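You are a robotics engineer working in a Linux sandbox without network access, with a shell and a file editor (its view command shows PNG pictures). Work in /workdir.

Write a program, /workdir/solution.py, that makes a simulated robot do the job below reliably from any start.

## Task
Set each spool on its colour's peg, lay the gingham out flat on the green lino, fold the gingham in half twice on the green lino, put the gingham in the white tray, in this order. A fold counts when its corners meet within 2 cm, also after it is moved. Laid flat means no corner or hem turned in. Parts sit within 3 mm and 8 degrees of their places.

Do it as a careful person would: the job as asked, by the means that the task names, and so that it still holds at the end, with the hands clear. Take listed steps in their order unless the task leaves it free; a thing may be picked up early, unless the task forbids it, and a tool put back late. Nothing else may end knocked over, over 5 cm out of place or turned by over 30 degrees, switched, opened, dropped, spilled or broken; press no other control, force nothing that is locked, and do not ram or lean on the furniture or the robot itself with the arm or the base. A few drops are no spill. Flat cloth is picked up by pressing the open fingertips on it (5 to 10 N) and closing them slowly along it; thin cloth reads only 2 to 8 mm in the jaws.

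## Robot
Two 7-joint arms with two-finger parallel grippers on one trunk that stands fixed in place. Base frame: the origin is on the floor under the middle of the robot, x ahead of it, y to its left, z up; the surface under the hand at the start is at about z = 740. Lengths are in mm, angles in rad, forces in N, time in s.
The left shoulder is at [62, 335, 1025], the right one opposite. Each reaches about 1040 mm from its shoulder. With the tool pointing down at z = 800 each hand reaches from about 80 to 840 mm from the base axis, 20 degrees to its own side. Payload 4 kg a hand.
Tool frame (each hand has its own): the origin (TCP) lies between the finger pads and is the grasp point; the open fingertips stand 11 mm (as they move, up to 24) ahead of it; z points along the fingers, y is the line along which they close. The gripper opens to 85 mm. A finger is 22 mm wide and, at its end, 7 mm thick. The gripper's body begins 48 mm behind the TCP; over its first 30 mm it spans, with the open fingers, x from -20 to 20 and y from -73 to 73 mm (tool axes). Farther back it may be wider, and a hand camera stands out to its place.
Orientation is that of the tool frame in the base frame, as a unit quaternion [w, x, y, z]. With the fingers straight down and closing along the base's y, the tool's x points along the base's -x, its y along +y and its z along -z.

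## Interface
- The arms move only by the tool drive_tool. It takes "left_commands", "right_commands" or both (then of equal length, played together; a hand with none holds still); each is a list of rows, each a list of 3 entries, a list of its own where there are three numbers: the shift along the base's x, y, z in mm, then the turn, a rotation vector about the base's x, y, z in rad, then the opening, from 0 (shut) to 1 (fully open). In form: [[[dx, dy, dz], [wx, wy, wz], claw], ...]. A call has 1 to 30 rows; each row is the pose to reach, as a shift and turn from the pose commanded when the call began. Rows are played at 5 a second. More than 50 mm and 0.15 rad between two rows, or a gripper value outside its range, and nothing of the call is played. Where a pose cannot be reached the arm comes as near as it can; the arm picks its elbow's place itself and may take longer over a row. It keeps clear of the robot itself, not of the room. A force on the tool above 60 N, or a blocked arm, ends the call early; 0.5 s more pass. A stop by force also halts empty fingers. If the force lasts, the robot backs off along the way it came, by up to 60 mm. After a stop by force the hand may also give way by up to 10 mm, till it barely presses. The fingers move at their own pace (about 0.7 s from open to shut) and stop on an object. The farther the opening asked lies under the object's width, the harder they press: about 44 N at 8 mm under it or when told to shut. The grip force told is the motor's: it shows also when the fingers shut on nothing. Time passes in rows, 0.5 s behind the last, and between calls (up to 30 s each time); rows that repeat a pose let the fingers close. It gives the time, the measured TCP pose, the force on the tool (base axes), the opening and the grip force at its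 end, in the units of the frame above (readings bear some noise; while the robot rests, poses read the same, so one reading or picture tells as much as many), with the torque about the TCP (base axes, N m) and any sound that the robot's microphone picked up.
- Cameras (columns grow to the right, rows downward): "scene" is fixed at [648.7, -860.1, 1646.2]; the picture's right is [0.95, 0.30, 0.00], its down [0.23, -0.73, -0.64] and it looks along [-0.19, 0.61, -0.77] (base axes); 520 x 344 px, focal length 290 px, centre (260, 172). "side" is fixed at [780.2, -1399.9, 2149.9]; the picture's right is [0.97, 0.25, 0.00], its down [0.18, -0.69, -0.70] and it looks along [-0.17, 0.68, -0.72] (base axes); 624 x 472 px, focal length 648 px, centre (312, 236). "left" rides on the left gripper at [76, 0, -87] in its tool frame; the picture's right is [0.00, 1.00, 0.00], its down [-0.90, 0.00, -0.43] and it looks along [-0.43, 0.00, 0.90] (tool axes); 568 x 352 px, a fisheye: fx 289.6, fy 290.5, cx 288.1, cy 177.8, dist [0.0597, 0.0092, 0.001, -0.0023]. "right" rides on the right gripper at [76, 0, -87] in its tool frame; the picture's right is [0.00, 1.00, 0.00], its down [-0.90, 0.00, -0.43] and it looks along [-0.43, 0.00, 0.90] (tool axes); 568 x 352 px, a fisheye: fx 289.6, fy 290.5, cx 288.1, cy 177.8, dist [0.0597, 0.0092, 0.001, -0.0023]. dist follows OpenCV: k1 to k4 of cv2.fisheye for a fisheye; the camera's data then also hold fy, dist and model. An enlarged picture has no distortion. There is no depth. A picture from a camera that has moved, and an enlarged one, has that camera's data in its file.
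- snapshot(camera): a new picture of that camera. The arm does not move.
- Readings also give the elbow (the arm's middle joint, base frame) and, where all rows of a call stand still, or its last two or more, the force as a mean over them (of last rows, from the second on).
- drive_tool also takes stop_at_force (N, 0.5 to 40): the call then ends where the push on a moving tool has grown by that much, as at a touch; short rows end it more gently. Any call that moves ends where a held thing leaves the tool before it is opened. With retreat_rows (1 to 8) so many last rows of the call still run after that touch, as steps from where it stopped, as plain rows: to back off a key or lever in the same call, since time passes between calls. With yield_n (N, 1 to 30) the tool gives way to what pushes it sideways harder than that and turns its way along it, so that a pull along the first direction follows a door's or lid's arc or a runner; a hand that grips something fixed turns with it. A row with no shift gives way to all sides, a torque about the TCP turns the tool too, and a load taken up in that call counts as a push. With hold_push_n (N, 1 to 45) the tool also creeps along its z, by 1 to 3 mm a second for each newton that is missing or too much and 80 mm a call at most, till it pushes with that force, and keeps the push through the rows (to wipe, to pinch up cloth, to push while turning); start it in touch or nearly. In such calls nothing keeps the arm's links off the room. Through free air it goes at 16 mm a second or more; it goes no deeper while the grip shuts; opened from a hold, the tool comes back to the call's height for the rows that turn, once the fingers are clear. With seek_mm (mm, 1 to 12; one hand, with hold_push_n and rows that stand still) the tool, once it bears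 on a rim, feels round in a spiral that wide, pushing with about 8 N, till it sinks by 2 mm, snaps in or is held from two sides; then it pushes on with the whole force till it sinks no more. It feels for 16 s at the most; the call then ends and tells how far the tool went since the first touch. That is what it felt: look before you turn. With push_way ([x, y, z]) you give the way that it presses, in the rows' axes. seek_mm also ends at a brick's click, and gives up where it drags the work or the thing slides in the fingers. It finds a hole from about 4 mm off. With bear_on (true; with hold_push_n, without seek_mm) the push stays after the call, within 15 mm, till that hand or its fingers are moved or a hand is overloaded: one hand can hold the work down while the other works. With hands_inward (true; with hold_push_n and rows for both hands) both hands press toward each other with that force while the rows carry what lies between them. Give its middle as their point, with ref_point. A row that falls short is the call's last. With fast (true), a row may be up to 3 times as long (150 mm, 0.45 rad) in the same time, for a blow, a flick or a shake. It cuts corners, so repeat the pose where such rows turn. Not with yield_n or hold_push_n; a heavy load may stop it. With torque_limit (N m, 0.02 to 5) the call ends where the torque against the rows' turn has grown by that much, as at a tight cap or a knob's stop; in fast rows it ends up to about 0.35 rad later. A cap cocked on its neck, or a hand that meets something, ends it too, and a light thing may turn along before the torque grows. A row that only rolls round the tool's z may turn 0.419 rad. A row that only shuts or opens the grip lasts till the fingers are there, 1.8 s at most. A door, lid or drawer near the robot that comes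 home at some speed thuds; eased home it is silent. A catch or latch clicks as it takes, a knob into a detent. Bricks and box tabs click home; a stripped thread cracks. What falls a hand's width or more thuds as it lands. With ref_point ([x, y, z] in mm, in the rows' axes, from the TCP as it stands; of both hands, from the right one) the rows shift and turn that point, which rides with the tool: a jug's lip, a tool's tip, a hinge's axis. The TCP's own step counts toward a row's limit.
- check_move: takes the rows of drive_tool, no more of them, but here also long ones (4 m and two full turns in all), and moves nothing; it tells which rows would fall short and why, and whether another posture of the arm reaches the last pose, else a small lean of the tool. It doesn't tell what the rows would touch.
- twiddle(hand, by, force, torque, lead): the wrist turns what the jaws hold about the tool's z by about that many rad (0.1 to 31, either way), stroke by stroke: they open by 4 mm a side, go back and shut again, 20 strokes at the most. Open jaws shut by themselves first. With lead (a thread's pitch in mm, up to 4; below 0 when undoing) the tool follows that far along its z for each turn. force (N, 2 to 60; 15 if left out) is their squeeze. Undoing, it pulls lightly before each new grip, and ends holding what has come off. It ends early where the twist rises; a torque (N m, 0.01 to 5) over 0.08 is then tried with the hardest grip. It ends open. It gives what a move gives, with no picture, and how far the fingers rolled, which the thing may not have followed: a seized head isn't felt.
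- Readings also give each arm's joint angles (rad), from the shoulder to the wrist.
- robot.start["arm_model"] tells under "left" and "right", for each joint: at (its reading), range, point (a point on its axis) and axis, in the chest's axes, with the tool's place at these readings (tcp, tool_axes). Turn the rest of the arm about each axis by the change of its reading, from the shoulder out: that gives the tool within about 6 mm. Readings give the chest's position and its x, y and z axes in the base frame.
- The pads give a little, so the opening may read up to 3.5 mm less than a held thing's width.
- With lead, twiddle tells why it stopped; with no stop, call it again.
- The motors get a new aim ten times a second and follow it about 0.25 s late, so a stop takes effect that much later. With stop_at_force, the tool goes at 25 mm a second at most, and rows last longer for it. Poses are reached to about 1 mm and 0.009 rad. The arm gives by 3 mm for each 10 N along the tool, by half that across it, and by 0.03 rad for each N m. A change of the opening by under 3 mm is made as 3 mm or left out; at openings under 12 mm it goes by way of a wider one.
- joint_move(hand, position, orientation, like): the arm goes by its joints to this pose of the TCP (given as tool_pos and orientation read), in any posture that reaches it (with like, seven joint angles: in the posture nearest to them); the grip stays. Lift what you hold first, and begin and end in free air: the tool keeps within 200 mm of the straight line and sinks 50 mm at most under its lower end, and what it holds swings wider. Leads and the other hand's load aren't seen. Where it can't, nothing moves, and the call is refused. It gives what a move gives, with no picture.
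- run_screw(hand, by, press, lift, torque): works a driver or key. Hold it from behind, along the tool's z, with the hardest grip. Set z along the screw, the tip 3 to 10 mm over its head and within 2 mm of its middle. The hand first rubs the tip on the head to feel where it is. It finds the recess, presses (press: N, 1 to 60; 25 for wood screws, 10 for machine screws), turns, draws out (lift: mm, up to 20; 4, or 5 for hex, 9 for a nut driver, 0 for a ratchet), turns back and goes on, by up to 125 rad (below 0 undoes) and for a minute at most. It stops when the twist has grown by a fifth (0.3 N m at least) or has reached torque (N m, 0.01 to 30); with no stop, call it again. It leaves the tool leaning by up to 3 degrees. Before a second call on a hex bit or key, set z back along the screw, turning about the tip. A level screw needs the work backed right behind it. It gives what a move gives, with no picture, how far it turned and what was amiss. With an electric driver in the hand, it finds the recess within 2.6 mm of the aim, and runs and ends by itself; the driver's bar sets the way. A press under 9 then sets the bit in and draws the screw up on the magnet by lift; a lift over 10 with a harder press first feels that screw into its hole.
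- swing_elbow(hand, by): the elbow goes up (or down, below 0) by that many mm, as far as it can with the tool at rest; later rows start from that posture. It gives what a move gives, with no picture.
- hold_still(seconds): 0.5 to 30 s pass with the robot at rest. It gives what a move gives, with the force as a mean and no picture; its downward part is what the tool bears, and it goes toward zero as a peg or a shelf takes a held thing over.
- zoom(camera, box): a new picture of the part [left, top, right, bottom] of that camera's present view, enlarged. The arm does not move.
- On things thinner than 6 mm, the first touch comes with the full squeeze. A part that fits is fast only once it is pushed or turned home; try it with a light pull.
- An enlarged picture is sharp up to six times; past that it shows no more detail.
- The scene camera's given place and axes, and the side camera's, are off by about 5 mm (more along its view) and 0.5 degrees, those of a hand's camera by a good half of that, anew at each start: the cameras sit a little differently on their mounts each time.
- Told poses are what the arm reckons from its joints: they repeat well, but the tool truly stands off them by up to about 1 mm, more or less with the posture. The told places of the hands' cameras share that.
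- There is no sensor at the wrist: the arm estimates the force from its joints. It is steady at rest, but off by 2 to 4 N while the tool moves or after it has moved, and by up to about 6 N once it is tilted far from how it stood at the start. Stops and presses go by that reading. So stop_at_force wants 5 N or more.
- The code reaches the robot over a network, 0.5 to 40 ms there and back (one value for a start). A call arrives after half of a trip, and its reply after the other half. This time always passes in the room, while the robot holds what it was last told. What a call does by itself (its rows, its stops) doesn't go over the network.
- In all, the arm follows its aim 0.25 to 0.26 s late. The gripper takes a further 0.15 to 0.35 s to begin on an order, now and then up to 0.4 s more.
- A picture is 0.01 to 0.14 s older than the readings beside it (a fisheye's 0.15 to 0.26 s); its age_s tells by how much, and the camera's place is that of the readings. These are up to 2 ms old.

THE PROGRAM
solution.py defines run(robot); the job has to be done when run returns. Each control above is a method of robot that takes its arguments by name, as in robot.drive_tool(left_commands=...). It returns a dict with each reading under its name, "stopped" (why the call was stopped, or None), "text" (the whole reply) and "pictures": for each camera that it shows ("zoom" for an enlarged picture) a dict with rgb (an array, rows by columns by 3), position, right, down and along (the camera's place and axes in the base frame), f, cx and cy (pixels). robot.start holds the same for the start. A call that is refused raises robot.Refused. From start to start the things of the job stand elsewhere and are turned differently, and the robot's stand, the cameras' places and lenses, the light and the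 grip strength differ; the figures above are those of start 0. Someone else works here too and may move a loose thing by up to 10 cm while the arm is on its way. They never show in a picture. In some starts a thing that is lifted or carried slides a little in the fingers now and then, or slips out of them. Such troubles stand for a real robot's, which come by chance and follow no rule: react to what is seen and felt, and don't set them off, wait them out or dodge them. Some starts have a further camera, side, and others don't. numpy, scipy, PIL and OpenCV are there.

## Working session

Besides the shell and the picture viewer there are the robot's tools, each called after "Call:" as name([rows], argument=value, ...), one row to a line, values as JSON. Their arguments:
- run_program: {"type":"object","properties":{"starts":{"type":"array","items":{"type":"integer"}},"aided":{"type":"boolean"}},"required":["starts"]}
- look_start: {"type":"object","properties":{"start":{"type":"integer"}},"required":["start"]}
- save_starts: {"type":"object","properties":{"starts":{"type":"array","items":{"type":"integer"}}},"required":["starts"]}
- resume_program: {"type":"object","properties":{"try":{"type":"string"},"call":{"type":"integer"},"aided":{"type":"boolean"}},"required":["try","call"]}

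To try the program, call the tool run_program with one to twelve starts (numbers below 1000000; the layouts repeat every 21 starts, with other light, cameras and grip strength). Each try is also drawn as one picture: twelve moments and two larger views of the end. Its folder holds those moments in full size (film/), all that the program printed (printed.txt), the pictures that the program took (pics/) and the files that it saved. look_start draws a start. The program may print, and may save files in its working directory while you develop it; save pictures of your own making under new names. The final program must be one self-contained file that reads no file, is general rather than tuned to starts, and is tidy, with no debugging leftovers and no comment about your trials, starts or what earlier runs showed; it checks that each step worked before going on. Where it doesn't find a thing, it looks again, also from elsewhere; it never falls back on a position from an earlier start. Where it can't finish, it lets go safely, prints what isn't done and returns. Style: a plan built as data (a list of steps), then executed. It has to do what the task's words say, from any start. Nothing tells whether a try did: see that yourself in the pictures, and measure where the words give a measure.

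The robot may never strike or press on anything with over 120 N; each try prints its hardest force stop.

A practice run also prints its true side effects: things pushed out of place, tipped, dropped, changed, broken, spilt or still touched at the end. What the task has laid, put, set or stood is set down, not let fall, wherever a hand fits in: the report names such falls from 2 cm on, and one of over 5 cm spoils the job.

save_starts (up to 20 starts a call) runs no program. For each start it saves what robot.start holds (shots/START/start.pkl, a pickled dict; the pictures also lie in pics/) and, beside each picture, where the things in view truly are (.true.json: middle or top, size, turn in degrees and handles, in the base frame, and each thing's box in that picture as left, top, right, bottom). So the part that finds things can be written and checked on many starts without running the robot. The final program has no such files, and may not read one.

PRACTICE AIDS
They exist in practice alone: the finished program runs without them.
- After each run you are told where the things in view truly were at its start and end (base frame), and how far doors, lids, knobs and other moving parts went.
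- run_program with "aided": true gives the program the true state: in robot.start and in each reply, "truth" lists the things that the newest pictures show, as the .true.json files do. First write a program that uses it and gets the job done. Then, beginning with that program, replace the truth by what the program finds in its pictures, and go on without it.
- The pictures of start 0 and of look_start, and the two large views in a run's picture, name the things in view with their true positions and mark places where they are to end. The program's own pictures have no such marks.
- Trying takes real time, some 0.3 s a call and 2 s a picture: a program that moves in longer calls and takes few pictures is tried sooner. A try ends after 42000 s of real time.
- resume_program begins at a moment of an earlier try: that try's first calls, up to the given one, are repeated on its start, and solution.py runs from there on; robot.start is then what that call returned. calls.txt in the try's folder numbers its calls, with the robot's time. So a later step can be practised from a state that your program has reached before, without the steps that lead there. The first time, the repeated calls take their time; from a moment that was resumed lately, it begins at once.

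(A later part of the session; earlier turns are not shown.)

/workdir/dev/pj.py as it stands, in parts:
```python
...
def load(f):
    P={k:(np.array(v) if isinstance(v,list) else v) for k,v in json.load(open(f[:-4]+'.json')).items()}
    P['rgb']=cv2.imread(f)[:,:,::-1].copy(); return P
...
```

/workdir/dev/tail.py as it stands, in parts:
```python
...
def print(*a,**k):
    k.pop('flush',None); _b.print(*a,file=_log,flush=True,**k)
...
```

```bash
cd /workdir && cat dev/see.py dev/seecloth.py
```

```text
# ---------------------------------------------------------------- pictures

TABLE = 740.0
CAMERA_TILT = 0.445
CAMERA_AXES = np.array([[0, 1, 0], [-0.9025, 0, -0.4306], [-0.4306, 0, 0.9025]])
ABOVE_FINGERS, WIDE, FINGERTIPS = (168, 0, 408, 240), (112, 0, 464, 352), (144, 64, 432, 352)


def lookup(image, pixels):
    """The image's values at these (column, row) places."""
    pixels = np.asarray(pixels, np.float32)
    grid = pixels.reshape(-1, pixels.shape[-2], 2)
    values = cv2.remap(image, grid, None, cv2.INTER_LINEAR, borderMode=cv2.BORDER_REPLICATE)
    return values.reshape(pixels.shape[:-1] + image.shape[2:])


def blur(image, sigma):
    return cv2.GaussianBlur(image.astype(np.float32), (0, 0), sigma)


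def circle(count):
    angles = np.arange(count) * 2 * np.pi / count
    return np.stack([np.cos(angles), np.sin(angles)], -1)


def lattice(*ranges):
    return np.stack(np.meshgrid(*ranges, indexing="ij"), -1).reshape(-1, len(ranges))


class Picture:
    """An enlarged picture of a hand's camera, which truly sits off its told place by offset."""

    def __init__(self, shot, offset=(0, 0, 0)):
        self.rgb = np.asarray(shot["rgb"], np.float32)
        self.axes = np.array([shot["right"], shot["down"], shot["along"]])
        self.eye = np.array(shot["position"]) + np.array(offset) @ self.axes
        self.f, self.centre = shot["f"], np.array([shot["cx"], shot["cy"]])

    def sample(self, points):
        """The colours at these points, and whether each shows in the picture clear of the fingers."""
        seen_from = (points - self.eye) @ self.axes.T
        slopes = seen_from[..., :2] / np.maximum(seen_from[..., 2:], 1)
        pixels = slopes * self.f + self.centre
        inside = np.all((pixels > 1) & (pixels < len(self.rgb) - 2), -1)
        clear = (slopes[..., 1] < 0.11) | ((abs(slopes[..., 0]) < 0.27) & (slopes[..., 1] < 0.55))
        return lookup(self.rgb, pixels), inside & clear

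    def onto(self, point, z):
        """Where the line of sight through this point crosses the height z."""
        ray = point - self.eye
        return (self.eye + ray * (z - self.eye[2]) / ray[2])[:2]


def camera_offset(picture):
    """How far a hand's camera sits off its told place (its own axes), from the outline of the open pads."""
    half, tip, face = 11.3, 9.7, 42.6
    edge = [((x, face, tip), (0, 0, 1)) for x in np.linspace(-7, 7, 8)]
    edge += [((-half, face, z), (-1, 0, 0)) for z in np.linspace(tip - 24, tip - 4, 8)]
    edge += [((half, face + y, tip), (0.3, 0, 0.3)) for y in np.linspace(0.5, 2.5, 6)]
    points, outward = np.concatenate([edge, np.array(edge) * [1, -1, 1]]).transpose(1, 0, 2)
    light = np.log(blur(picture.rgb[..., 1], 1.5) + 10)

    def light_at(places, offsets):
        seen = ((places - CAMERA_AT) @ CAMERA_AXES.T)[None] - offsets[:, None]
        return lookup(light, seen[..., :2] / seen[..., 2:] * picture.f + picture.centre)

    best = np.zeros(3)
    for span, count, step in ((9, 29, 2.5), (1.5, 13, 1.2), (0.5, 11, 1.0)):
        offsets = best + lattice(*[np.linspace(-span, span, count)] * 3)
        contrast = light_at(points + step * outward, offsets) - light_at(points - step * outward, offsets)
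        best = offsets[np.clip(contrast, -0.2, 0.6).mean(1).argmax()]
    return best


class Map:
    """Pictures laid onto a level plane; each place shows the picture that was taken nearest to it."""

    def __init__(self, pictures, z, middle, half, grain=1.0):
        self.z, self.grain, self.origin = z, grain, np.array(middle[:2], float) - half
        xs, ys = (self.origin[i] + np.arange(0, 2 * np.broadcast_to(half, 2)[i], grain) for i in (0, 1))
        self.xy = np.stack(np.meshgrid(xs, ys), -1)
        points = np.dstack([self.xy, np.full(self.xy.shape[:2], z)])
        self.rgb, best = np.zeros(points.shape, np.float32), np.full(points.shape[:2], np.inf)
        for picture in pictures:
            rgb, seen = picture.sample(points)
            far = np.linalg.norm(points - picture.eye, axis=-1)
            better = seen & (far < best)
            self.rgb[better], best[better] = rgb[better], far[better]
        self.seen = np.isfinite(best)
        self.rgb = blur(self.rgb, 0.7) + 1
        self.hue, self.saturation, self.light = cv2.split(cv2.cvtColor(self.rgb, cv2.COLOR_RGB2HSV))
        greenish = self.seen & self.hued(75, 190, 0.08) & (self.saturation < 0.55) & (self.light > 40)
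        self.lino_rgb = np.median(self.rgb[greenish], 0) if greenish.mean() > 0.01 else np.array([110, 145, 120])
        tint = np.log(self.rgb / self.lino_rgb)
        self.warmth, self.shade = tint[..., 0] - tint[..., 1], np.exp(tint[..., 1])
        self.lino = self.seen & self.hued(65, 195, 0.05) & (self.warmth < 0.11) & (self.shade > 0.3)

    def hued(self, low, high, saturation):
        return ((self.hue - low) % 360 < (high - low) % 360) & (self.saturation > saturation)

    def colour(self, name):
        """Where the map shows this colour of thread or disc."""
        return self.seen & {
            "red": self.hued(335, 14, 0.35),
            "green": self.hued(95, 165, 0.3) & (self.warmth < -0.17),
            "blue": self.hued(200, 250, 0.35),
            "yellow": self.hued(39, 72, 0.4),
            "black": (self.saturation < 0.25) & (self.shade < 0.72) & (self.warmth > 0.08),
        }[name]

    def at(self, image, xy):
        xy = np.asarray(xy, float)
        return lookup(image.astype(np.float32), (np.atleast_2d(xy) - self.origin) / self.grain).reshape(
            xy.shape[:-1] + image.shape[2:])

    def distance(self, mask):
        """How far each place is from the mask."""
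        return np.minimum(cv2.distanceTransform((~mask).astype(np.uint8), cv2.DIST_L2, 5), 1e4) * self.grain

    def grown(self, mask, by):
        return self.distance(mask) <= by if by > 0 else self.distance(~mask) > -by

    def box(self, middle, way, half_length, half_width):
        offset = self.xy - middle
        return (abs(offset @ way) <= half_length) & (abs(offset @ across(way)) <= half_width)

    def spot(self, middle, radius):
        return np.linalg.norm(self.xy - middle, axis=-1) <= radius

    def outlines(self, mask):
        """The outline of each patch in the mask, the largest first."""
        found, _ = cv2.findContours(mask.astype(np.uint8), cv2.RETR_EXTERNAL, cv2.CHAIN_APPROX_NONE)
        return [self.origin + c[:, 0] * self.grain for c in sorted(found, key=cv2.contourArea, reverse=True)]

    def filled(self, outline):
        mask = np.zeros(self.seen.shape, np.uint8)
        cv2.fillPoly(mask, [np.round((outline - self.origin) / self.grain).astype(np.int32)], 1)
        return mask > 0

    def gingham(self):
        """Where the map shows cloth with orange and pale checks."""
        warm = self.seen & (self.warmth > 0.11) & (self.shade > 0.35)
        orange = warm & self.hued(8, 36, 0.2) & (self.saturation > blur(self.saturation, 9 / self.grain) + 0.12)
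        pale = warm & (self.shade > 0.9) & (self.saturation < blur(self.saturation, 9 / self.grain) - 0.08)
        checked = np.minimum(blur(orange, 12 / self.grain), blur(pale, 12 / self.grain)) > 0.07
        core = self.grown(self.grown(checked & warm, -14), 14)
        return np.any([self.filled(outline) for outline in self.outlines(warm & self.grown(core, 14))] + [core], 0)


def area(outline):
    return cv2.contourArea(outline.astype(np.float32))


def hull(outline):
    return cv2.convexHull(outline.astype(np.float32))[:, 0].astype(float)


def centroid(outline):
    moments = cv2.moments(outline.astype(np.float32))
    return np.array([moments["m10"], moments["m01"]]) / max(moments["m00"], 1e-6)


# ---------------------------------------------------------------- finding pegs and spools

COLOURS = ("red", "green", "blue", "yellow", "black")
THREAD_TINTS = {"red": (0.85, -0.2), "green": (-0.42, -0.5), "blue": (-0.28, 0.42), "yellow": (0.27, -0.95),
                "black": (0.03, -0.12)}
SPOOL_RADIUS, SPOOL_LENGTH, THREAD_RADIUS, THREAD_LENGTH = 15.0, 42.0, 13.0, 35.0
BOARD_TOP, STAND_TOP, PEG_TOP, PEG_PITCH, DISC_RADIUS = TABLE + 8, TABLE + 26, TABLE + 56, 60.0, 21.3


def find_disc(picture, near):
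    """The middle of the disc that lies about there, whatever its colour; None if there is none."""
    view = Map([picture], STAND_TOP, near, 50, 0.5)
    lab = cv2.cvtColor(view.rgb / 256, cv2.COLOR_RGB2Lab) * np.float32([0.4, 1, 1])
    best = np.array(near, float)
    for span, step, gap in ((20, 1.0, 1.8), (1.2, 0.2, 0.8)):
        middles = best + lattice(*[np.arange(-span, span + 0.1, step)] * 2)
        inner, outer = (view.at(lab, middles[:, None] + (DISC_RADIUS + r) * circle(48)) for r in (-gap, gap))
        edge = np.linalg.norm(inner - outer, axis=-1)
        index = np.minimum(edge, 12 if step == 1 else 40).mean(1).argmax()
        best = middles[index]
    return best if np.median(edge[index]) > 4 else None


def find_discs(view):
    """The coloured discs that lie bare, each as its colour and middle."""
    discs = []
    for name in COLOURS[:-1]:
        for outline in view.outlines(view.grown(view.colour(name), 1.5))[:6]:
            middle, radius = cv2.minEnclosingCircle(outline.astype(np.float32))
            if abs(radius - DISC_RADIUS - 1) < 4.5 and area(hull(outline)) > 0.72 * np.pi * radius ** 2:
                discs.append((name, np.array(middle)))
    return discs


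def find_pegs(view, holes=()):
    """The row of pegs from near to far, each as its disc's colour (None under a spool) and place; or None."""
    marks, black = [(None, hole) for hole in holes] + find_discs(view), view.colour("black")
    best, least = None, 0.25
    for (_, a), (_, b) in itertools.permutations(marks, 2):
        if abs(norm(b - a) - PEG_PITCH) > 5 or b[0] < a[0]:
            continue
        for first in range(len(COLOURS) - 1):
            slots = a + np.outer(np.arange(len(COLOURS)) - first, PEG_PITCH * unit(b - a))
            hits = [next((mark for mark in marks if norm(mark[1] - slot) < 10), None) for slot in slots]
            seen = [i for i, hit in enumerate(hits) if hit]
            if len(seen) < len(COLOURS) - 1:
                continue
            pitch, start = np.polyfit(seen, [hits[i][1] for i in seen], 1)
            row = [(hit[0] if hit else "black", start + i * pitch) for i, hit in enumerate(hits)]
            fit = min([1.0] + [view.at(black, p + 17 * circle(24)).mean() - view.at(black, p + 26 * circle(24)).mean()
                               for name, p in row if name == "black"])
            if fit > least:
                best, least = row, fit
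    return best


class Spool:
    """A standing spool's top, or a lying spool's middle and axis."""

    def __init__(self, xy, axis=None):
        self.xy, self.axis = np.array(xy, float), axis

    def footprint(self, view, margin=0.0):
        if self.axis is None:
            return view.spot(self.xy, SPOOL_RADIUS + margin)
        return view.box(self.xy, self.axis, SPOOL_LENGTH / 2 + margin, SPOOL_RADIUS + margin)


def find_holes(view):
    """Dark holes with bright wood all round them."""
    light = blur(view.rgb[..., 0], 1.0 / view.grain)
    ring = [view.xy + 9 * way for way in circle(12)]
    dimmest = np.min([view.at(light, xy) for xy in ring], 0)
    wooden = np.all([view.at(view.seen & (view.warmth > 0.08), xy) > 0.5 for xy in ring], 0)
    holes = []
    for outline in view.outlines(wooden & (light < 0.62 * dimmest) & (dimmest > 0.75 * view.lino_rgb[0])):
        middle = outline.mean(0)
        depth = np.clip(0.75 * view.at(dimmest, middle) - light, 0, None) * view.spot(middle, 6.5)
        spread = np.linalg.eigvalsh(np.cov(view.xy[depth > 0].T)) if (depth > 0).sum() > 8 else [0, 1]
        if 18 < (depth > 0).sum() * view.grain ** 2 < 95 and spread[0] > 0.4 * spread[1]:
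            holes.append((view.xy * depth[..., None]).sum((0, 1)) / depth.sum())
    return holes


def find_lying(view):
    """Spools on their sides: a block of thread between two wooden flanges."""
    along, wide = THREAD_LENGTH / 2, THREAD_RADIUS
    body = lattice(np.linspace(2 - along, along - 2, 7), np.linspace(2 - wide, wide - 2, 5))
    flanges = lattice([-along - 2, along + 2], np.linspace(-wide + 2, wide - 2, 7))
    sides = lattice(np.linspace(4 - along, along - 4, 7), [-wide - 2.5, wide + 2.5])
    trials = lattice(np.arange(-5, 5.1), np.arange(-5, 5.1), np.radians(np.arange(0, 180, 3)))
    cos, sin = np.cos(trials[:, 2:]), np.sin(trials[:, 2:])
    spools = []
    for name in COLOURS:
        thread = view.colour(name)
        wood = (view.warmth > 0.13) & (view.shade > 0.6) & ~thread & view.seen
        thread_blur, wood_blur = blur(thread, 1 / view.grain), blur(wood, 1 / view.grain)
        for outline in view.outlines(view.grown(view.grown(thread, -3), 3)):
            if not 400 < area(outline) < 1350:
                continue

            def shares(image, points):
                turned = np.stack([cos * points[:, 0] - sin * points[:, 1], sin * points[:, 0] + cos * points[:, 1]], -1)
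                return view.at(image, centroid(outline) + trials[:, None, :2] + turned)

            inside = shares(thread_blur, body).mean(1)
            ends = shares(wood_blur, flanges).reshape(len(trials), 2, -1).mean(2)
            beside = shares(thread_blur + 0.3 * wood_blur, sides).mean(1)
            best = (2 * inside + ends.mean(1) - beside).argmax()
            if inside[best] > 0.6 and ends[best].min() > 0.45:
                spools.append(Spool(centroid(outline) + trials[best, :2], toward(trials[best, 2])))
    return spools


def thread_colour(picture, foot):
    """The colour of the thread on a spool that stands with its foot there."""
    facing = heading(picture.eye - foot)
    points = [foot + at(THREAD_RADIUS * toward(facing + turn), rise)
              for turn, rise in lattice(np.linspace(-0.5, 0.5, 7), np.linspace(9, 27, 9))]
    red, green, blue = np.log(np.median(picture.sample(np.array(points))[0], 0) + 1)
    print("thread", round(red - green, 2), round(blue - green, 2))
    return min(THREAD_TINTS, key=lambda name: norm(np.array([red - green, blue - green]) - THREAD_TINTS[name]))


# ---------------------------------------------------------------- finding the cloth

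SIDE, CHECK = 360.0, 20.5
FROM_SIDE, FROM_HEM = 45.0, 10.0


class Hem:
    """A place at the cloth's edge, the way the edge runs there and the way into the cloth."""

    def __init__(self, xy, along, inward):
        self.xy, self.along, self.inward = xy, along, inward


class Corner:
    """A tip of an outline, the edges a little way from it, and how much it looks like a flat true corner (0 to 1)."""

    def __init__(self, xy, hems, quality):
        self.xy, self.hems, self.quality = xy, hems, quality

    def hem_toward(self, xy):
        return max(self.hems, key=lambda hem: hem.along @ (xy - self.xy))


def evenly(outline):
    """The outline as smooth points a millimetre apart, counterclockwise."""
    closed = np.vstack([outline, outline[:1]])
    closed[:-1] = np.mean([np.roll(outline, k, 0) for k in range(-2, 3)], 0)
    closed[-1] = closed[0]
    run = np.concatenate([[0], np.cumsum(np.linalg.norm(np.diff(closed, axis=0), axis=1))])
    points = np.column_stack([np.interp(np.arange(0, run[-1]), run, closed[:, i]) for i in (0, 1)])
    return points if cv2.contourArea(points.astype(np.float32), oriented=True) > 0 else points[::-1]


def fit_edge(points):
    """The middle of the points, the way they run and how far they stray from that line."""
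    middle = points.mean(0)
    _, spread, axes = np.linalg.svd(points - middle, full_matrices=False)
    return middle, axes[0] * np.sign(axes[0] @ (points[-1] - points[0])), spread[1] / np.sqrt(len(points))


def crossing(a, e, b, f):
    """Where the line through a along e meets the line through b along f."""
    return a + e * np.linalg.lstsq(np.column_stack([e, -f]), b - a, rcond=None)[0][0]


def checks_along(view, xy, edges):
    """The share of the pattern at a corner that is made up of stripes along its two edges."""
    places = lattice(*[np.arange(3, 3 + 2 * CHECK)] * 2)
    tint = view.at(np.log(view.rgb[..., 0] / view.rgb[..., 2]), xy + places @ np.array(edges))
    tint -= tint.mean()
    powers = [max(abs(np.mean(tint * np.exp(2j * np.pi * places[:, i] / (CHECK * k)))) ** 2 for k in (0.94, 1, 1.06))
              for i in (0, 1)]
    return 4 * np.sqrt(powers[0] * powers[1]) / max(tint.var(), 1e-4)


def find_corners(view, outline):
    """The outline's tips, those most like a true corner first."""
    points = evenly(outline)
    ahead, behind = (np.roll(points, k, 0) - points for k in (-22, 22))
    angle = np.arctan2(ahead[:, 0] * behind[:, 1] - ahead[:, 1] * behind[:, 0], np.sum(ahead * behind, 1)) % (2 * np.pi)
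    sharpest = np.min([np.roll(angle, k) for k in range(-22, 23)], 0)
    corners = []
    for i in np.flatnonzero((angle <= sharpest) & (angle < 2.4)):
        def edges(first, last):
            return [fit_edge(points[(i + s * np.arange(first, last)) % len(points)]) for s in (1, -1)]

        (a, e, stray_e), (b, f, stray_f) = edges(7, 44)
        meet = crossing(a, e, b, f)
        blunt = np.linalg.norm(points - meet, axis=1).min()
        xy = meet if blunt < 7 else points[i]
        shape = np.exp(-(e @ f / 0.45) ** 2 - (max(stray_e, stray_f) / 2.5) ** 2 - (max(blunt - 2.5, 0) / 5) ** 2)
        beside = lattice([-9], np.arange(-9, 30, 3))
        free = view.at(view.seen & (view.warmth < 0.11), xy + np.vstack([beside, beside[:, ::-1]]) @ np.array([e, f]))
        hems = [Hem(middle + way * (FROM_SIDE - (middle - xy) @ way), way, s * across(way))
                for s, (middle, way, _) in zip((1, -1), edges(20, 75))]
        corners.append(Corner(xy, hems, shape * free.mean() ** 2 * checks_along(view, xy, (e, f))))
    return sorted(corners, key=lambda corner: -corner.quality)


class Sheet:
    """The four-sided figure that fits an outline, and how far the outline falls short of it."""

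    def __init__(self, outline):
        points = evenly(outline)
        corners = cv2.boxPoints(cv2.minAreaRect(points.astype(np.float32))).astype(float)
        corners = np.array(sorted(corners, key=lambda corner: heading(corner - points.mean(0))))
        for band in (40, 15, 8):
            lines = []
            for a, b in zip(corners, np.roll(corners, -1, 0)):
                along, inside = (points - a) @ (b - a) / norm(b - a) ** 2, (points - a) @ across(unit(b - a))
                near = (abs(along - 0.5) < 0.42) & (abs(inside) < band)
                lines.append(fit_edge(points[near])[:2] if near.sum() > 30 else (a, unit(b - a)))
            corners = np.array([crossing(*lines[i - 1], *lines[i]) for i in range(4)])
        self.corners, self.middle, self.area = corners, corners.mean(0), area(outline)
        self.sides = np.linalg.norm(np.roll(corners, -1, 0) - corners, axis=1)
        rims = [np.linspace(corners[i - 1], corners[i], 80) for i in range(4)]
        self.flaw = -min(cv2.pointPolygonTest(points.astype(np.float32), tuple(p), True) for p in np.vstack(rims))

    def is_flat(self):
        return self.sides.min() > SIDE - 11 and self.flaw < 8
```

```bash
cd /workdir && cat dev/x.py dev/y.py dev/e25.py dev/e26.py dev/log.py dev/clog.py dev/tail.py dev/res.sh dev/mk.sh
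```

```text
import os
def TC(): return np.array(TRUTH['gingham']['own_corners'],float)
KNOWN={'8':([-.2,1.4,-3.8],[.8,3.2,.1],[510.,-47]),'18':([1.5,-2.5,0],[-.8,1.4,1.7],[510.,-93])}
RUN=int(os.getcwd().split('/')[-1][:3])
def start(robot):
    B=begin(robot,2000); l,r,p=KNOWN[os.getcwd().split('start')[-1].split('_')[0]]; B.offsets={'left':np.array(l),'right':np.array(r)}
    C=Cloth(B); C.place=np.array(p); C.far_end=780; return B,C,B.arms
PICS=[]
def peek(B,hands=HANDS,box=(204,130,372,298)):
    for h in hands:
        PICS.append(cv2.resize(B.robot.zoom(camera=h,box=list(box))['pictures']['zoom']['rgb'][:,:,::-1],(330,330),interpolation=cv2.INTER_AREA))
def wide(B,xy,half=230,cam='side'):
    s=B.robot.start['pictures'].get(cam) or SIDECAM
    d=np.array(xy,float)-s['position']; u=np.array([d@s['right'],d@s['down']])/(d@s['along'])*s['f']+[s['cx'],s['cy']]; r=half*s['f']/(d@s['along'])
    PICS.append(cv2.resize(B.robot.zoom(camera=cam,box=[int(v) for v in (*(u-r),*(u+r))])['pictures']['zoom']['rgb'][:,:,::-1],(330,330),interpolation=cv2.INTER_AREA))
def top(view): PICS.append(cv2.resize(np.ascontiguousarray(view.rgb[::-1,:,::-1].clip(0,255).astype(np.uint8)),(330,330),interpolation=cv2.INTER_AREA))
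def dump(cols=5):
    P=PICS+[np.zeros_like(PICS[0])]*(-len(PICS)%cols)
    cv2.imwrite('peek.jpg',np.vstack([np.hstack(P[i:i+cols]) for i in range(0,len(P),cols)]))
def miss():
    T=TC(); D=np.linalg.norm(T[:,None]-T[None],axis=-1); return np.round(np.sort(D[np.triu_indices(4,1)])).astype(int).tolist()
def leaning(hand,pose,way):
    for a in np.arange(0,0.7,0.02):
        t=pose.but(lean=a*way).shifted(11*np.sin(a)*UP-(tip_ahead(pose.width)*np.sin(a))*at(way,0))
        if in_reach(hand,t,20): return t
    return pose
def pair_at(middle,z,gap,turn,yaws):
    P={h:Pose(at(middle+side_of(h)*gap/2*toward(turn),TABLE+z),turn+yaws[h],width=0) for h in HANDS}
    return {h:reachable(h,within_reach(h,p)) for h,p in P.items()}
def middles(sheet,yaws,inset=(10,10),W=40,alongx=False,off=0):
    c=sheet.corners; mids=(c+np.roll(c,-1,0))/2; i=int(np.argmax(mids[:,0 if alongx else 1])); l,r=mids[i],mids[(i+2)%4]; e=unit(l-r); t=heading(e); o=off*across(e)
    return {'left':leaning('left',over_table(l-inset[0]*e+o,t+yaws['left'],W),e),'right':leaning('right',over_table(r+inset[1]*e+o,t+yaws['right'],W),-e)}
def lift_lay(B,C,yaws,end,turn,way,hang=190,taut=3,drag=290,W=34):
    A=B.arms; l,r=(A.pose(h).p[:2]+15*A.pose(h).axes[:2,2] for h in HANDS); m=(l+r)/2; gap=norm(l-r)+taut; t0=heading(l-r); s=end-drag*way
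    C.move_abreast([pair_at(m,z,gap,t0,yaws) for z in (120,hang+25)],step=30)
    C.move_abreast([pair_at(m+t*(s-m),hang+25,gap,t0+t*(turn-t0),yaws) for t in np.linspace(0,1,7)[1:]],step=35); A.rest(1.0); state('hang')
    C.move_abreast([pair_at(p,z,gap,turn,yaws) for p,z in ((s,hang+6),(s+55*way,hang-22),(end-30*way,50),(end,30))],step=22); state('laid')
    A.grip({h:W for h in HANDS}); B.move({h:[A.pose(h).shifted(at(12*way,25)),A.pose(h).shifted(at(15*way,60))] for h in HANDS},step=20); state('free'); peek(B)
def look(B,C,xy,h=400):
    pics=B.look_with_both([xy+[0,115*side_of(h)] for h in HANDS],470); view=Map(pics,TABLE+3,xy,230); top(view); o=view.outlines(view.gingham())[0]; s=Sheet(o)
    print(stamp(),'sheet',s.corners.round().tolist(),s.sides,round(s.flaw,1),'miss',miss()); return s
class Fake: pass
def arch_pinch(B,C,P,stops,rise,push=6,reopen=None):
    A=B.arms; B.travel_both(P)
    for i,stop in enumerate(stops):
        C.press(P,push)
        A.move({h:[A.pose(h).but(width=stop)] for h in P},hold_push_n=push)
        if i<len(stops)-1:
            A.move({h:[P[h].but(width=stop).shifted(4*UP)] for h in P}); A.move({h:[P[h].shifted(2*UP)] for h in P})
    A.move({h:[P[h].but(p=at(P[h].p,TABLE+24+rise),width=reopen or stop)]*2 for h in P}); peek(B,['right'])
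    A.move({h:[P[h].but(p=at(P[h].p,TABLE+24+rise),width=0)] for h in P})
    A.move({h:[A.pose(h).shifted(20*UP)] for h in P}); state('pinched'); peek(B,['right'])
def lift_lay2(B,C,yaws,end,turn,way,path,taut=1,W=34):
    A=B.arms; l,r=(A.pose(h).p[:2]+15*A.pose(h).axes[:2,2] for h in HANDS); m=(l+r)/2; gap=norm(l-r)+taut; t0=heading(l-r); s=end-path[0][0]*way; top=path[0][1]+15
    C.move_abreast([pair_at(m,z,gap,t0,yaws) for z in (120,top)],step=30)
    C.move_abreast([pair_at(m+t*(s-m),top,gap,t0+t*(turn-t0),yaws) for t in np.linspace(0,1,7)[1:]],step=35); A.rest(1.0); state('hang')
    C.move_abreast([pair_at(end-d*way,z,gap,turn,yaws) for d,z in path],step=25)
    A.grip({h:W for h in HANDS}); B.move({h:[A.pose(h).shifted(at(12*way,25)),A.pose(h).shifted(at(15*way,60))] for h in HANDS},step=20); state('free'); peek(B,['right'])
def run(robot):
    B,C,A=start(robot); s=look(B,C,C.place); PICS.pop()
    Y={'left':np.pi,'right':np.pi}
    C.pinch(middles(s,Y,W=62,alongx=True)); peek(B)
    lift_lay(B,C,Y,np.array([500,50.]),0.0,np.array([0,1.]),hang=180,drag=280)
    s=look(B,C,C.place); dump()
    Y={'left':np.pi,'right':0}
    C.pinch(middles(s,Y,W=76)); peek(B)
    lift_lay(B,C,Y,C.place+[90,-20],np.pi/2,np.array([1.,0]),hang=182,taut=1,drag=280)
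    s=look(B,C,C.place); dump()
def run(robot):
    B,C,A=start(robot); A.rest(); Y={'left':np.pi,'right':0}
    V={46:((34,),10,6,None),47:((34,),18,6,50),48:((46,),8,6,None),49:((48,50),18,6,None)}[RUN]
    s=Fake(); s.corners=np.array([[319,-132.],[679,-130],[676,53],[319,51]])
    arch_pinch(B,C,middles(s,Y,(10,11),85),*V)
    lift_lay2(B,C,Y,C.place+[150,0],np.pi/2,np.array([1.,0]),[(400,195),(200,155),(30,50),(0,30)])
    print(V,miss()); dump(3)

import time, pickle
np.set_printoptions(precision=1,suppress=True,linewidth=170)
TRUTH={}; LIMIT=[1e9]
class Spy:
    def __init__(self,robot): self.r=robot; self.start=robot.start; self.Refused=robot.Refused; self.n=0; self.keep(robot.start)
    def keep(self,r):
        for t in r.get('truth') or []: TRUTH[t['name']]=t
        if 'clock' in r: TRUTH['clock']=r['clock']
        return r
    def __getattr__(self,k):
        f=getattr(self.r,k)
        def g(**kw):
            if TRUTH.get('clock',0)>LIMIT[0]: raise SystemExit
            self.n+=1; TRUTH['call']=self.n; return self.keep(f(**kw))
        return g
def stamp(): return f"[{TRUTH.get('call',0)} t{TRUTH.get('clock',0):.0f}]"
def note(S,spool,grasp,room):
    T=[(norm(np.array(t['centre'][:2])-spool.xy),n,t) for n,t in TRUTH.items() if 'spool' in n]
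    tr=''
    if T: _,n,t=min(T); tr=f"{n[:5]} T{t['tilt']} z{t['centre'][2]} err{spool.xy-t['centre'][:2]}"
    print(stamp(),'spool',spool.xy,None if spool.axis is None else round(np.degrees(heading(spool.axis))),tr,grasp.use,'yaw',round(grasp.pose.yaw,2),'lean',grasp.lean,'w',grasp.width,'room',round(room,1))
_move=Arms.move
def _m(self,paths,**kw):
    ok=_move(self,paths,**kw)
    if not ok and not ('stop_at_force' in kw and self.last['stopped'] and 'as much as' in self.last['stopped']):
        print(stamp(),'  NOT OK',{h:(np.round(p[-1].p),round(p[-1].yaw,2),np.round(p[-1].lean,2),np.round(self.pose(h).p),round(self.pose(h).yaw,2),self.last[h+'_joint angles']) for h,p in paths.items()},str(self.last['stopped'])[:160],[l[:200] for l in self.last['text'].split('\n') if not l.startswith(('left_','right_','chest','clock')) and 'joints allow' not in l][:2])
    return ok
Arms.move=_m

def gtruth():
    g=TRUTH.get('gingham')
    return (np.round(g['own_corners']).astype(int).tolist(),g['lies_open']) if g else None
SHOWN=[0]; CUR={}
def show(view,outline,corners,tag=''):
    im=np.ascontiguousarray(view.rgb[:,:,::-1].clip(0,255).astype(np.uint8)); px=lambda p:tuple(np.round((np.array(p[:2])-view.origin)/view.grain).astype(int).tolist())
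    cv2.polylines(im,[np.round((outline-view.origin)/view.grain).astype(np.int32)],True,(255,0,0),1)
    g=gtruth()
    for t in g[0] if g else []: cv2.circle(im,px(t),6,(255,0,255),2)
    im=np.ascontiguousarray(im[::-1])
    for c in corners:
        if c.quality>0.04:
            x,y=px(c.xy-24*unit(c.hems[0].along+c.hems[1].along)); cv2.putText(im,'%d'%(100*c.quality),(x-12,len(im)-y+6),0,0.75,(0,255,255),2)
    SHOWN[0]+=1; big=len(im)>280
    cv2.imwrite(f"{'v' if big else 'c'}{TRUTH.get('call',0):03d}.jpg",im)
    print(stamp(),'see' if big else ' close',[(np.round(c.xy).astype(int).tolist(),round(float(c.quality),2))+((round(min(norm(c.xy-t[:2]) for t in g[0])),) if g else ()) for c in corners[:4 if big else 1] if c.quality>0.04],g[1] if g and big else '')
def state(tag):
    r=CUR['B'].arms.last; i=lambda v:np.round(v).astype(int).tolist()
    print(stamp(),tag,*[f"{h[0]}{i(r[h+'_tool_pos'])} w{r[h+'_gripper_width']}" for h in HANDS if CUR['B'].arms.asked[h]<30],*(gtruth() or ()))
FINE=[0]
def ENOUGH(): return FINE[0]>=0
def begin(robot,limit):
    LIMIT[0]=limit; B=CUR['B']=Bench(Spy(robot)); return B

import builtins as _b, traceback as _tb
_log=open('log.txt','w')
def print(*a,**k):
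    k.pop('flush',None); _b.print(*a,file=_log,flush=True,**k)
_run=run
def run(robot):
    try: _run(robot)
    except SystemExit: print('ABORT')
    except Exception: print(_tb.format_exc()); _b.print('EXC')
#!/bin/bash
cd /workdir; date; for r in "$@"; do cut -c1-210 runs/${r}_start*/log.txt; done
python3 - "$@" <<'P'
import cv2,numpy as np,sys,glob
I=[cv2.imread(f) for r in sys.argv[1:] for f in glob.glob(f'runs/{r}_start*/peek.jpg')]; w=max(i.shape[1] for i in I)
cv2.imwrite('view/m.png',cv2.resize(np.vstack([np.pad(i,((0,0),(0,w-i.shape[1]),(0,0))) for i in I]),None,fx=.8,fy=.8,interpolation=cv2.INTER_AREA))
P
#!/bin/bash
cd /workdir; f=""; for n in "$@"; do f="$f dev/$n.py"; done
cat $f dev/tail.py > solution.py && python3 -m py_compile solution.py && date
```

View /workdir/view/m.png

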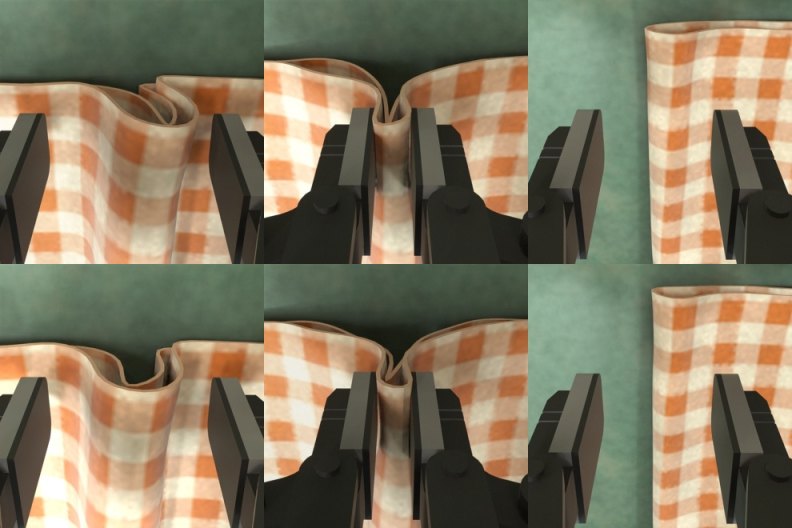

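```bash
cd /workdir && python3 summ2.py | cut -c1-200; python3 - <<'P'
import json,glob
d=json.load(open(glob.glob('shots/8/pics/*scene*.true.json')[0]))
for t in (d if isinstance(d,list) else d.get('things',d)):
    if 'spool' not in t['name']: print({k:v for k,v in t.items() if k!='box'})
P
cat runs/048_start8/log.txt; tail -5 runs/048_start8/calls.txt | cut -c1-200
```

```text
 0 L[540 -85] tray[-108 -305]/10 g[183 332]  red(122,-79,769) gre(131,-17,769) blu(-109,-24,769) yel(-60,-48,769) bla(60,-48,769)
 1 L[540 -35] tray[-115 -247]/-11 g[187 276]  red(0,-48,769) gre(129,-65,769) blu(-152,-62,769) yel(-58,-79,769) bla(60,-48,769)
 2 L[590 -35] tray[-116 -362]/7 g[205 335]  red(0,-48,769) gre(167,-93,765 T17/92) blu(-148,-71,769) yel(-60,-48,769) bla(60,-48,769)
 3 L[ 540 -135] tray[-137 -377]/-3 g[205 335]  red(24,-25,769) gre(150,-56,769) blu(85,-33,769) yel(-60,-48,769) bla(66,-77,769)
 4 L[490 -85] tray[-130 -347]/-8 g[185 277]  red(-14,-23,769) gre(72,-117,754 T90/-167) blu(137,-63,769) yel(-60,-48,769) bla(-153,-99,764 T19/125)
 5 L[ 490 -185] tray[ -73 -336]/2 g[205 335]  red(13,-29,769) gre(114,-32,769) blu(-150,-79,769) yel(-60,-48,769) bla(193,-115,754 T90/-175)
 6 L[540 -85] tray[ -99 -321]/6 g[189 288]  red(0,-48,769) gre(153,-127,754 T90/179) blu(-120,-48,769) yel(-69,-19,769) bla(60,-48,769)
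 7 L[ 540 -135] tray[-103 -260]/-3 g[187 357]  red(-7,-56,769) gre(129,-116,754 T90/7) blu(-144,-50,769) yel(-85,-64,769) bla(60,-48,769)
 8 L[590 -85] tray[-114 -345]/17 g[188 320]  red(0,-48,769) gre(148,-24,769) blu(-120,-48,769) yel(-60,-48,769) bla(60,-48,769)
 9 L[540 -85] tray[-125 -311]/9 g[190 309]  red(4,-65,769) gre(150,-58,769) blu(-87,-116,754 T90/2) yel(-69,-31,769) bla(70,-53,769)
10 L[540 -35] tray[ -94 -266]/-17 g[182 318]  red(34,-37,769) gre(135,-116,754 T90/9) blu(-147,-114,754 T90/176) yel(-130,-29,769) bla(-66,-27,769)
11 L[ 590 -185] tray[-145 -275]/-2 g[205 335]  red(113,-111,754 T90/-8) gre(181,-43,754 T90/95) blu(-35,-111,754 T90/175) yel(-36,-31,769) bla(31,-42,769)
12 L[540 -35] tray[ -99 -327]/18 g[205 335]  red(-154,-33,769) gre(140,-43,769) blu(-51,-42,769) yel(-117,-118,754 T90/172) bla(60,-48,769)
13 L[ 490 -135] tray[ -78 -342]/5 g[182 322]  red(-5,-113,754 T90/-171) gre(143,-25,769) blu(-120,-48,769) yel(-60,-48,769) bla(67,-121,754 T90/-11)
14 L[490 -35] tray[ -98 -331]/13 g[195 309]  red(64,-25,769) gre(150,-114,754 T90/16) blu(-68,-112,754 T90/174) yel(-60,-19,769) bla(36,-115,754 T90/-7)
15 L[540 -85] tray[-111 -334]/0 g[170 313]  red(-1,-21,769) gre(129,-32,769) blu(-120,-48,769) yel(-60,-48,769) bla(60,-48,769)
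16 L[490 -35] tray[ -67 -374]/-1 g[173 291]  red(-8,-98,765 T18/-50) gre(107,-36,769) blu(-129,-104,754 T90/164) yel(-89,-27,769) bla(-95,-115,754 T90/172)
17 L[ 590 -185] tray[ -87 -299]/1 g[205 335]  red(-47,-108,754 T90/7) gre(110,-66,769) blu(-151,-67,769) yel(-57,-29,769) bla(202,-52,755 T90/85)
18 L[ 490 -135] tray[-105 -318]/-9 g[205 335]  red(4,-36,769) gre(173,-45,761) blu(-148,-55,769) yel(-60,-48,769) bla(109,-30,769)
19 L[490  15] tray[-121 -368]/-4 g[184 344]  red(-1,-79,769) gre(148,-68,769) blu(-147,-21,769) yel(-60,-48,769) bla(79,-55,769)
20 L[540 -85] tray[ -79 -304]/-4 g[205 335]  red(-39,-118,754 T90/-7) gre(184,-80,754 T90/87) blu(-120,-48,769) yel(53,-98,761) bla(60,-48,769)
{'white tray', 'green linen spool', 'thread board', 'blue linen spool', 'thread stand', 'fabric tray', 'gingham', 'yellow linen spool', 'black linen spool', 'binding leaflet', 'green lino', 'yellow pa
[]
0 [('scene', (344, 520), 289.9, None), ('right', (352, 568), 289.6, 'fisheye'), ('left', (352, 568), 289.6, 'fisheye'), ('side', (472, 624), 648.4, None)]
3 [('scene', (344, 520), 472.6, None), ('right', (352, 568), 289.6, 'fisheye'), ('left', (352, 568), 289.6, 'fisheye'), ('side', (472, 624), 643.1, None)]
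6 [('scene', (344, 520), 415.7, None), ('right', (352, 568), 289.6, 'fisheye'), ('left', (352, 568), 289.6, 'fisheye'), ('side', (472, 624), 410.7, None)]
9 [('scene', (344, 520), 285.1, None), ('right', (352, 568), 289.6, 'fisheye'), ('left', (352, 568), 289.6, 'fisheye'), ('side', (472, 624), 568.9, None)]
12 [('scene', (344, 520), 277.8, None), ('right', (352, 568), 289.6, 'fisheye'), ('left', (352, 568), 289.6, 'fisheye'), ('side', (472, 624), 540.9, None)]
15 [('scene', (344, 520), 472.6, None), ('right', (352, 568), 289.6, 'fisheye'), ('left', (352, 568), 289.6, 'fisheye'), ('side', (472, 624), 445.1, None)]
18 [('scene', (344, 520), 284.7, None), ('right', (352, 568), 289.6, 'fisheye'), ('left', (352, 568), 289.6, 'fisheye'), ('side', (472, 624), 648.4, None)]
21 [('scene', (344, 520), 290.6, None), ('right', (352, 568), 289.6, 'fisheye'), ('left', (352, 568), 289.6, 'fisheye'), ('side', (472, 624), 648.4, None)]
24 [('scene', (344, 520), 356.1, None), ('right', (352, 568), 289.6, 'fisheye'), ('left', (352, 568), 289.6, 'fisheye'), ('side', (472, 624), 378.1, None)]
27 [('scene', (344, 520), 383.2, None), ('right', (352, 568), 289.6, 'fisheye'), ('left', (352, 568), 289.6, 'fisheye'), ('side', (472, 624), 483.2, None)]
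30 [('scene', (344, 520), 359.1, None), ('right', (352, 568), 289.6, 'fisheye'), ('left', (352, 568), 289.6, 'fisheye'), ('side', (472, 624), 383.0, None)]
33 [('scene', (344, 520), 354.5, None), ('right', (352, 568), 289.6, 'fisheye'), ('left', (352, 568), 289.6, 'fisheye'), ('side', (472, 624), 494.9, None)]
36 [('scene', (344, 520), 314.6, None), ('right', (352, 568), 289.6, 'fisheye'), ('left', (352, 568), 289.6, 'fisheye'), ('side', (472, 624), 648.4, None)]
39 [('scene', (344, 520), 435.2, None), ('right', (352, 568), 289.6, 'fisheye'), ('left', (352, 568), 289.6, 'fisheye'), ('side', (472, 624), 648.4, None)]
{'name': 'gingham', 'centre': [778.0, 235.0, 759.0], 'corners': [[653.0, 309.0, 744.0], [798.0, 100.0, 763.0], [864.0, 233.0, 755.0], [794.0, 349.0, 742.0]], 'top_z': 795.0, 'own_corners': [[781.0, 200.0, 742.0], [794.0, 108.0, 756.0], [798.0, 100.0, 763.0], [672.0, 289.0, 741.0]], 'lies_open': 0.27}
{'name': 'green lino', 'top': [590.0, -85.0, 740.0], 'size': [950.0, 580.0], 'yaw': -90.0}
{'name': 'fabric tray', 'top': [476.0, -430.0, 744.0], 'size': [252.0, 252.0], 'yaw': -73.0}
{'name': 'thread stand', 'centre': [493.0, 295.0, 772.0], 'size': [56.0, 296.0, 48.0], 'yaw': -90.0, 'tilt': 0, 'foot_top_z': [748.0, 796.0]}
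{'name': 'thread board', 'centre': [493.0, 255.0, 744.0], 'size': [160.0, 310.0, 8.0], 'yaw': -90.0, 'tilt': 0, 'foot_top_z': [740.0, 748.0]}
{'name': 'white tray', 'centre': [476.0, -430.0, 755.0], 'size': [260.0, 260.0, 30.0], 'yaw': -73.0, 'tilt': 0, 'foot_top_z': [740.0, 770.0]}
{'name': 'yellow painting t-shirt', 'centre': [766.0, -410.0, 775.0], 'corners': [[664.0, -347.0, 747.0], [728.0, -495.0, 750.0], [875.0, -478.0, 744.0], [794.0, -310.0, 746.0]], 'top_z': 868.0, 'own_corners': [[847.0, -415.0, 742.0], [771.0, -433.0, 741.0], [750.0, -312.0, 741.0], [827.0, -483.0, 743.0]], 'lies_open': 0.17, 'neck': [674.0, -357.0, 742.0]}
[5 t292]   NOT OK {'left': (array([498.,  42., 772.]), 4.72, array([-0.,  0.]), array([496.,  43., 766.]), 4.72, [0.716, 0.838, 0.23, 1.574, -0.25, 0.763, -1.958]), 'right': (array([ 499., -120.,  772.]), 1.58, array([ 0., -0.]), array([ 498., -121.,  769.]), 1.58, [0.403, 0.771, -0.065, 1.714, 0.079, 0.656, -2.075])} stopped in row 2 (right hand): the held thing left the tool; the commanded pose is now the measured one ['stopped in row 2 (right hand): the held thing left the tool; the commanded pose is now the measured one']
[8 t295] pinched l[497, 42, 792] w4.0 r[498, -120, 792] w4.0 [[643, -130, 742], [355, -129, 741], [354, -135, 742], [631, -132, 748]] 0.42
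[12 t301] hang l[260, 35, 950] w4.0 r[261, -129, 949] w4.0 [[271, -135, 768], [257, -136, 770], [244, -139, 772], [288, -129, 784]] 0.06
[15 t310]   NOT OK {'left': (array([677.,  33., 838.]), 4.72, array([0., 0.]), array([674.,  35., 831.]), 4.72, [0.522, 1.105, 0.253, 0.712, -0.232, 1.342, -1.925]), 'right': (array([ 675., -129.,  836.]), 1.58, array([-0., -0.]), array([ 674., -129.,  830.]), 1.58, [0.29, 1.0, -0.061, 0.941, 0.056, 1.203, -1.908])} None []
Traceback (most recent call last):
  File "solution.py", line 1146, in run
    try: _run(robot)
         ~~~~^^^^^^^
  File "solution.py", line 1137, in run
    lift_lay2(B,C,Y,C.place+[150,0],np.pi/2,np.array([1.,0]),[(400,195),(200,155),(30,50),(0,30)])
    ~~~~~~~~~^^^^^^^^^^^^^^^^^^^^^^^^^^^^^^^^^^^^^^^^^^^^^^^^^^^^^^^^^^^^^^^^^^^^^^^^^^^^^^^^^^^^^
  File "solution.py", line 1131, in lift_lay2
    A.grip({h:W for h in HANDS}); B.move({h:[A.pose(h).shifted(at(12*way,25)),A.pose(h).shifted(at(15*way,60))] for h in HANDS},step=20); state('free'); peek(B,['right'])
                                  ~~~~~~^^^^^^^^^^^^^^^^^^^^^^^^^^^^^^^^^^^^^^^^^^^^^^^^^^^^^^^^^^^^^^^^^^^^^^^^^^^^^^^^^^^^^^^^^^^^^^^^
  File "solution.py", line 632, in move
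    raise Trouble(self.arms.last["stopped"] or "a pose is out of reach")
<run_path>.Trouble: a pose is out of reach

142 299.7 s drive_tool
143 301.2 s hold_still
144 305.7 s drive_tool
145 308.5 s drive_tool
146 309.8 s drive_tool
```

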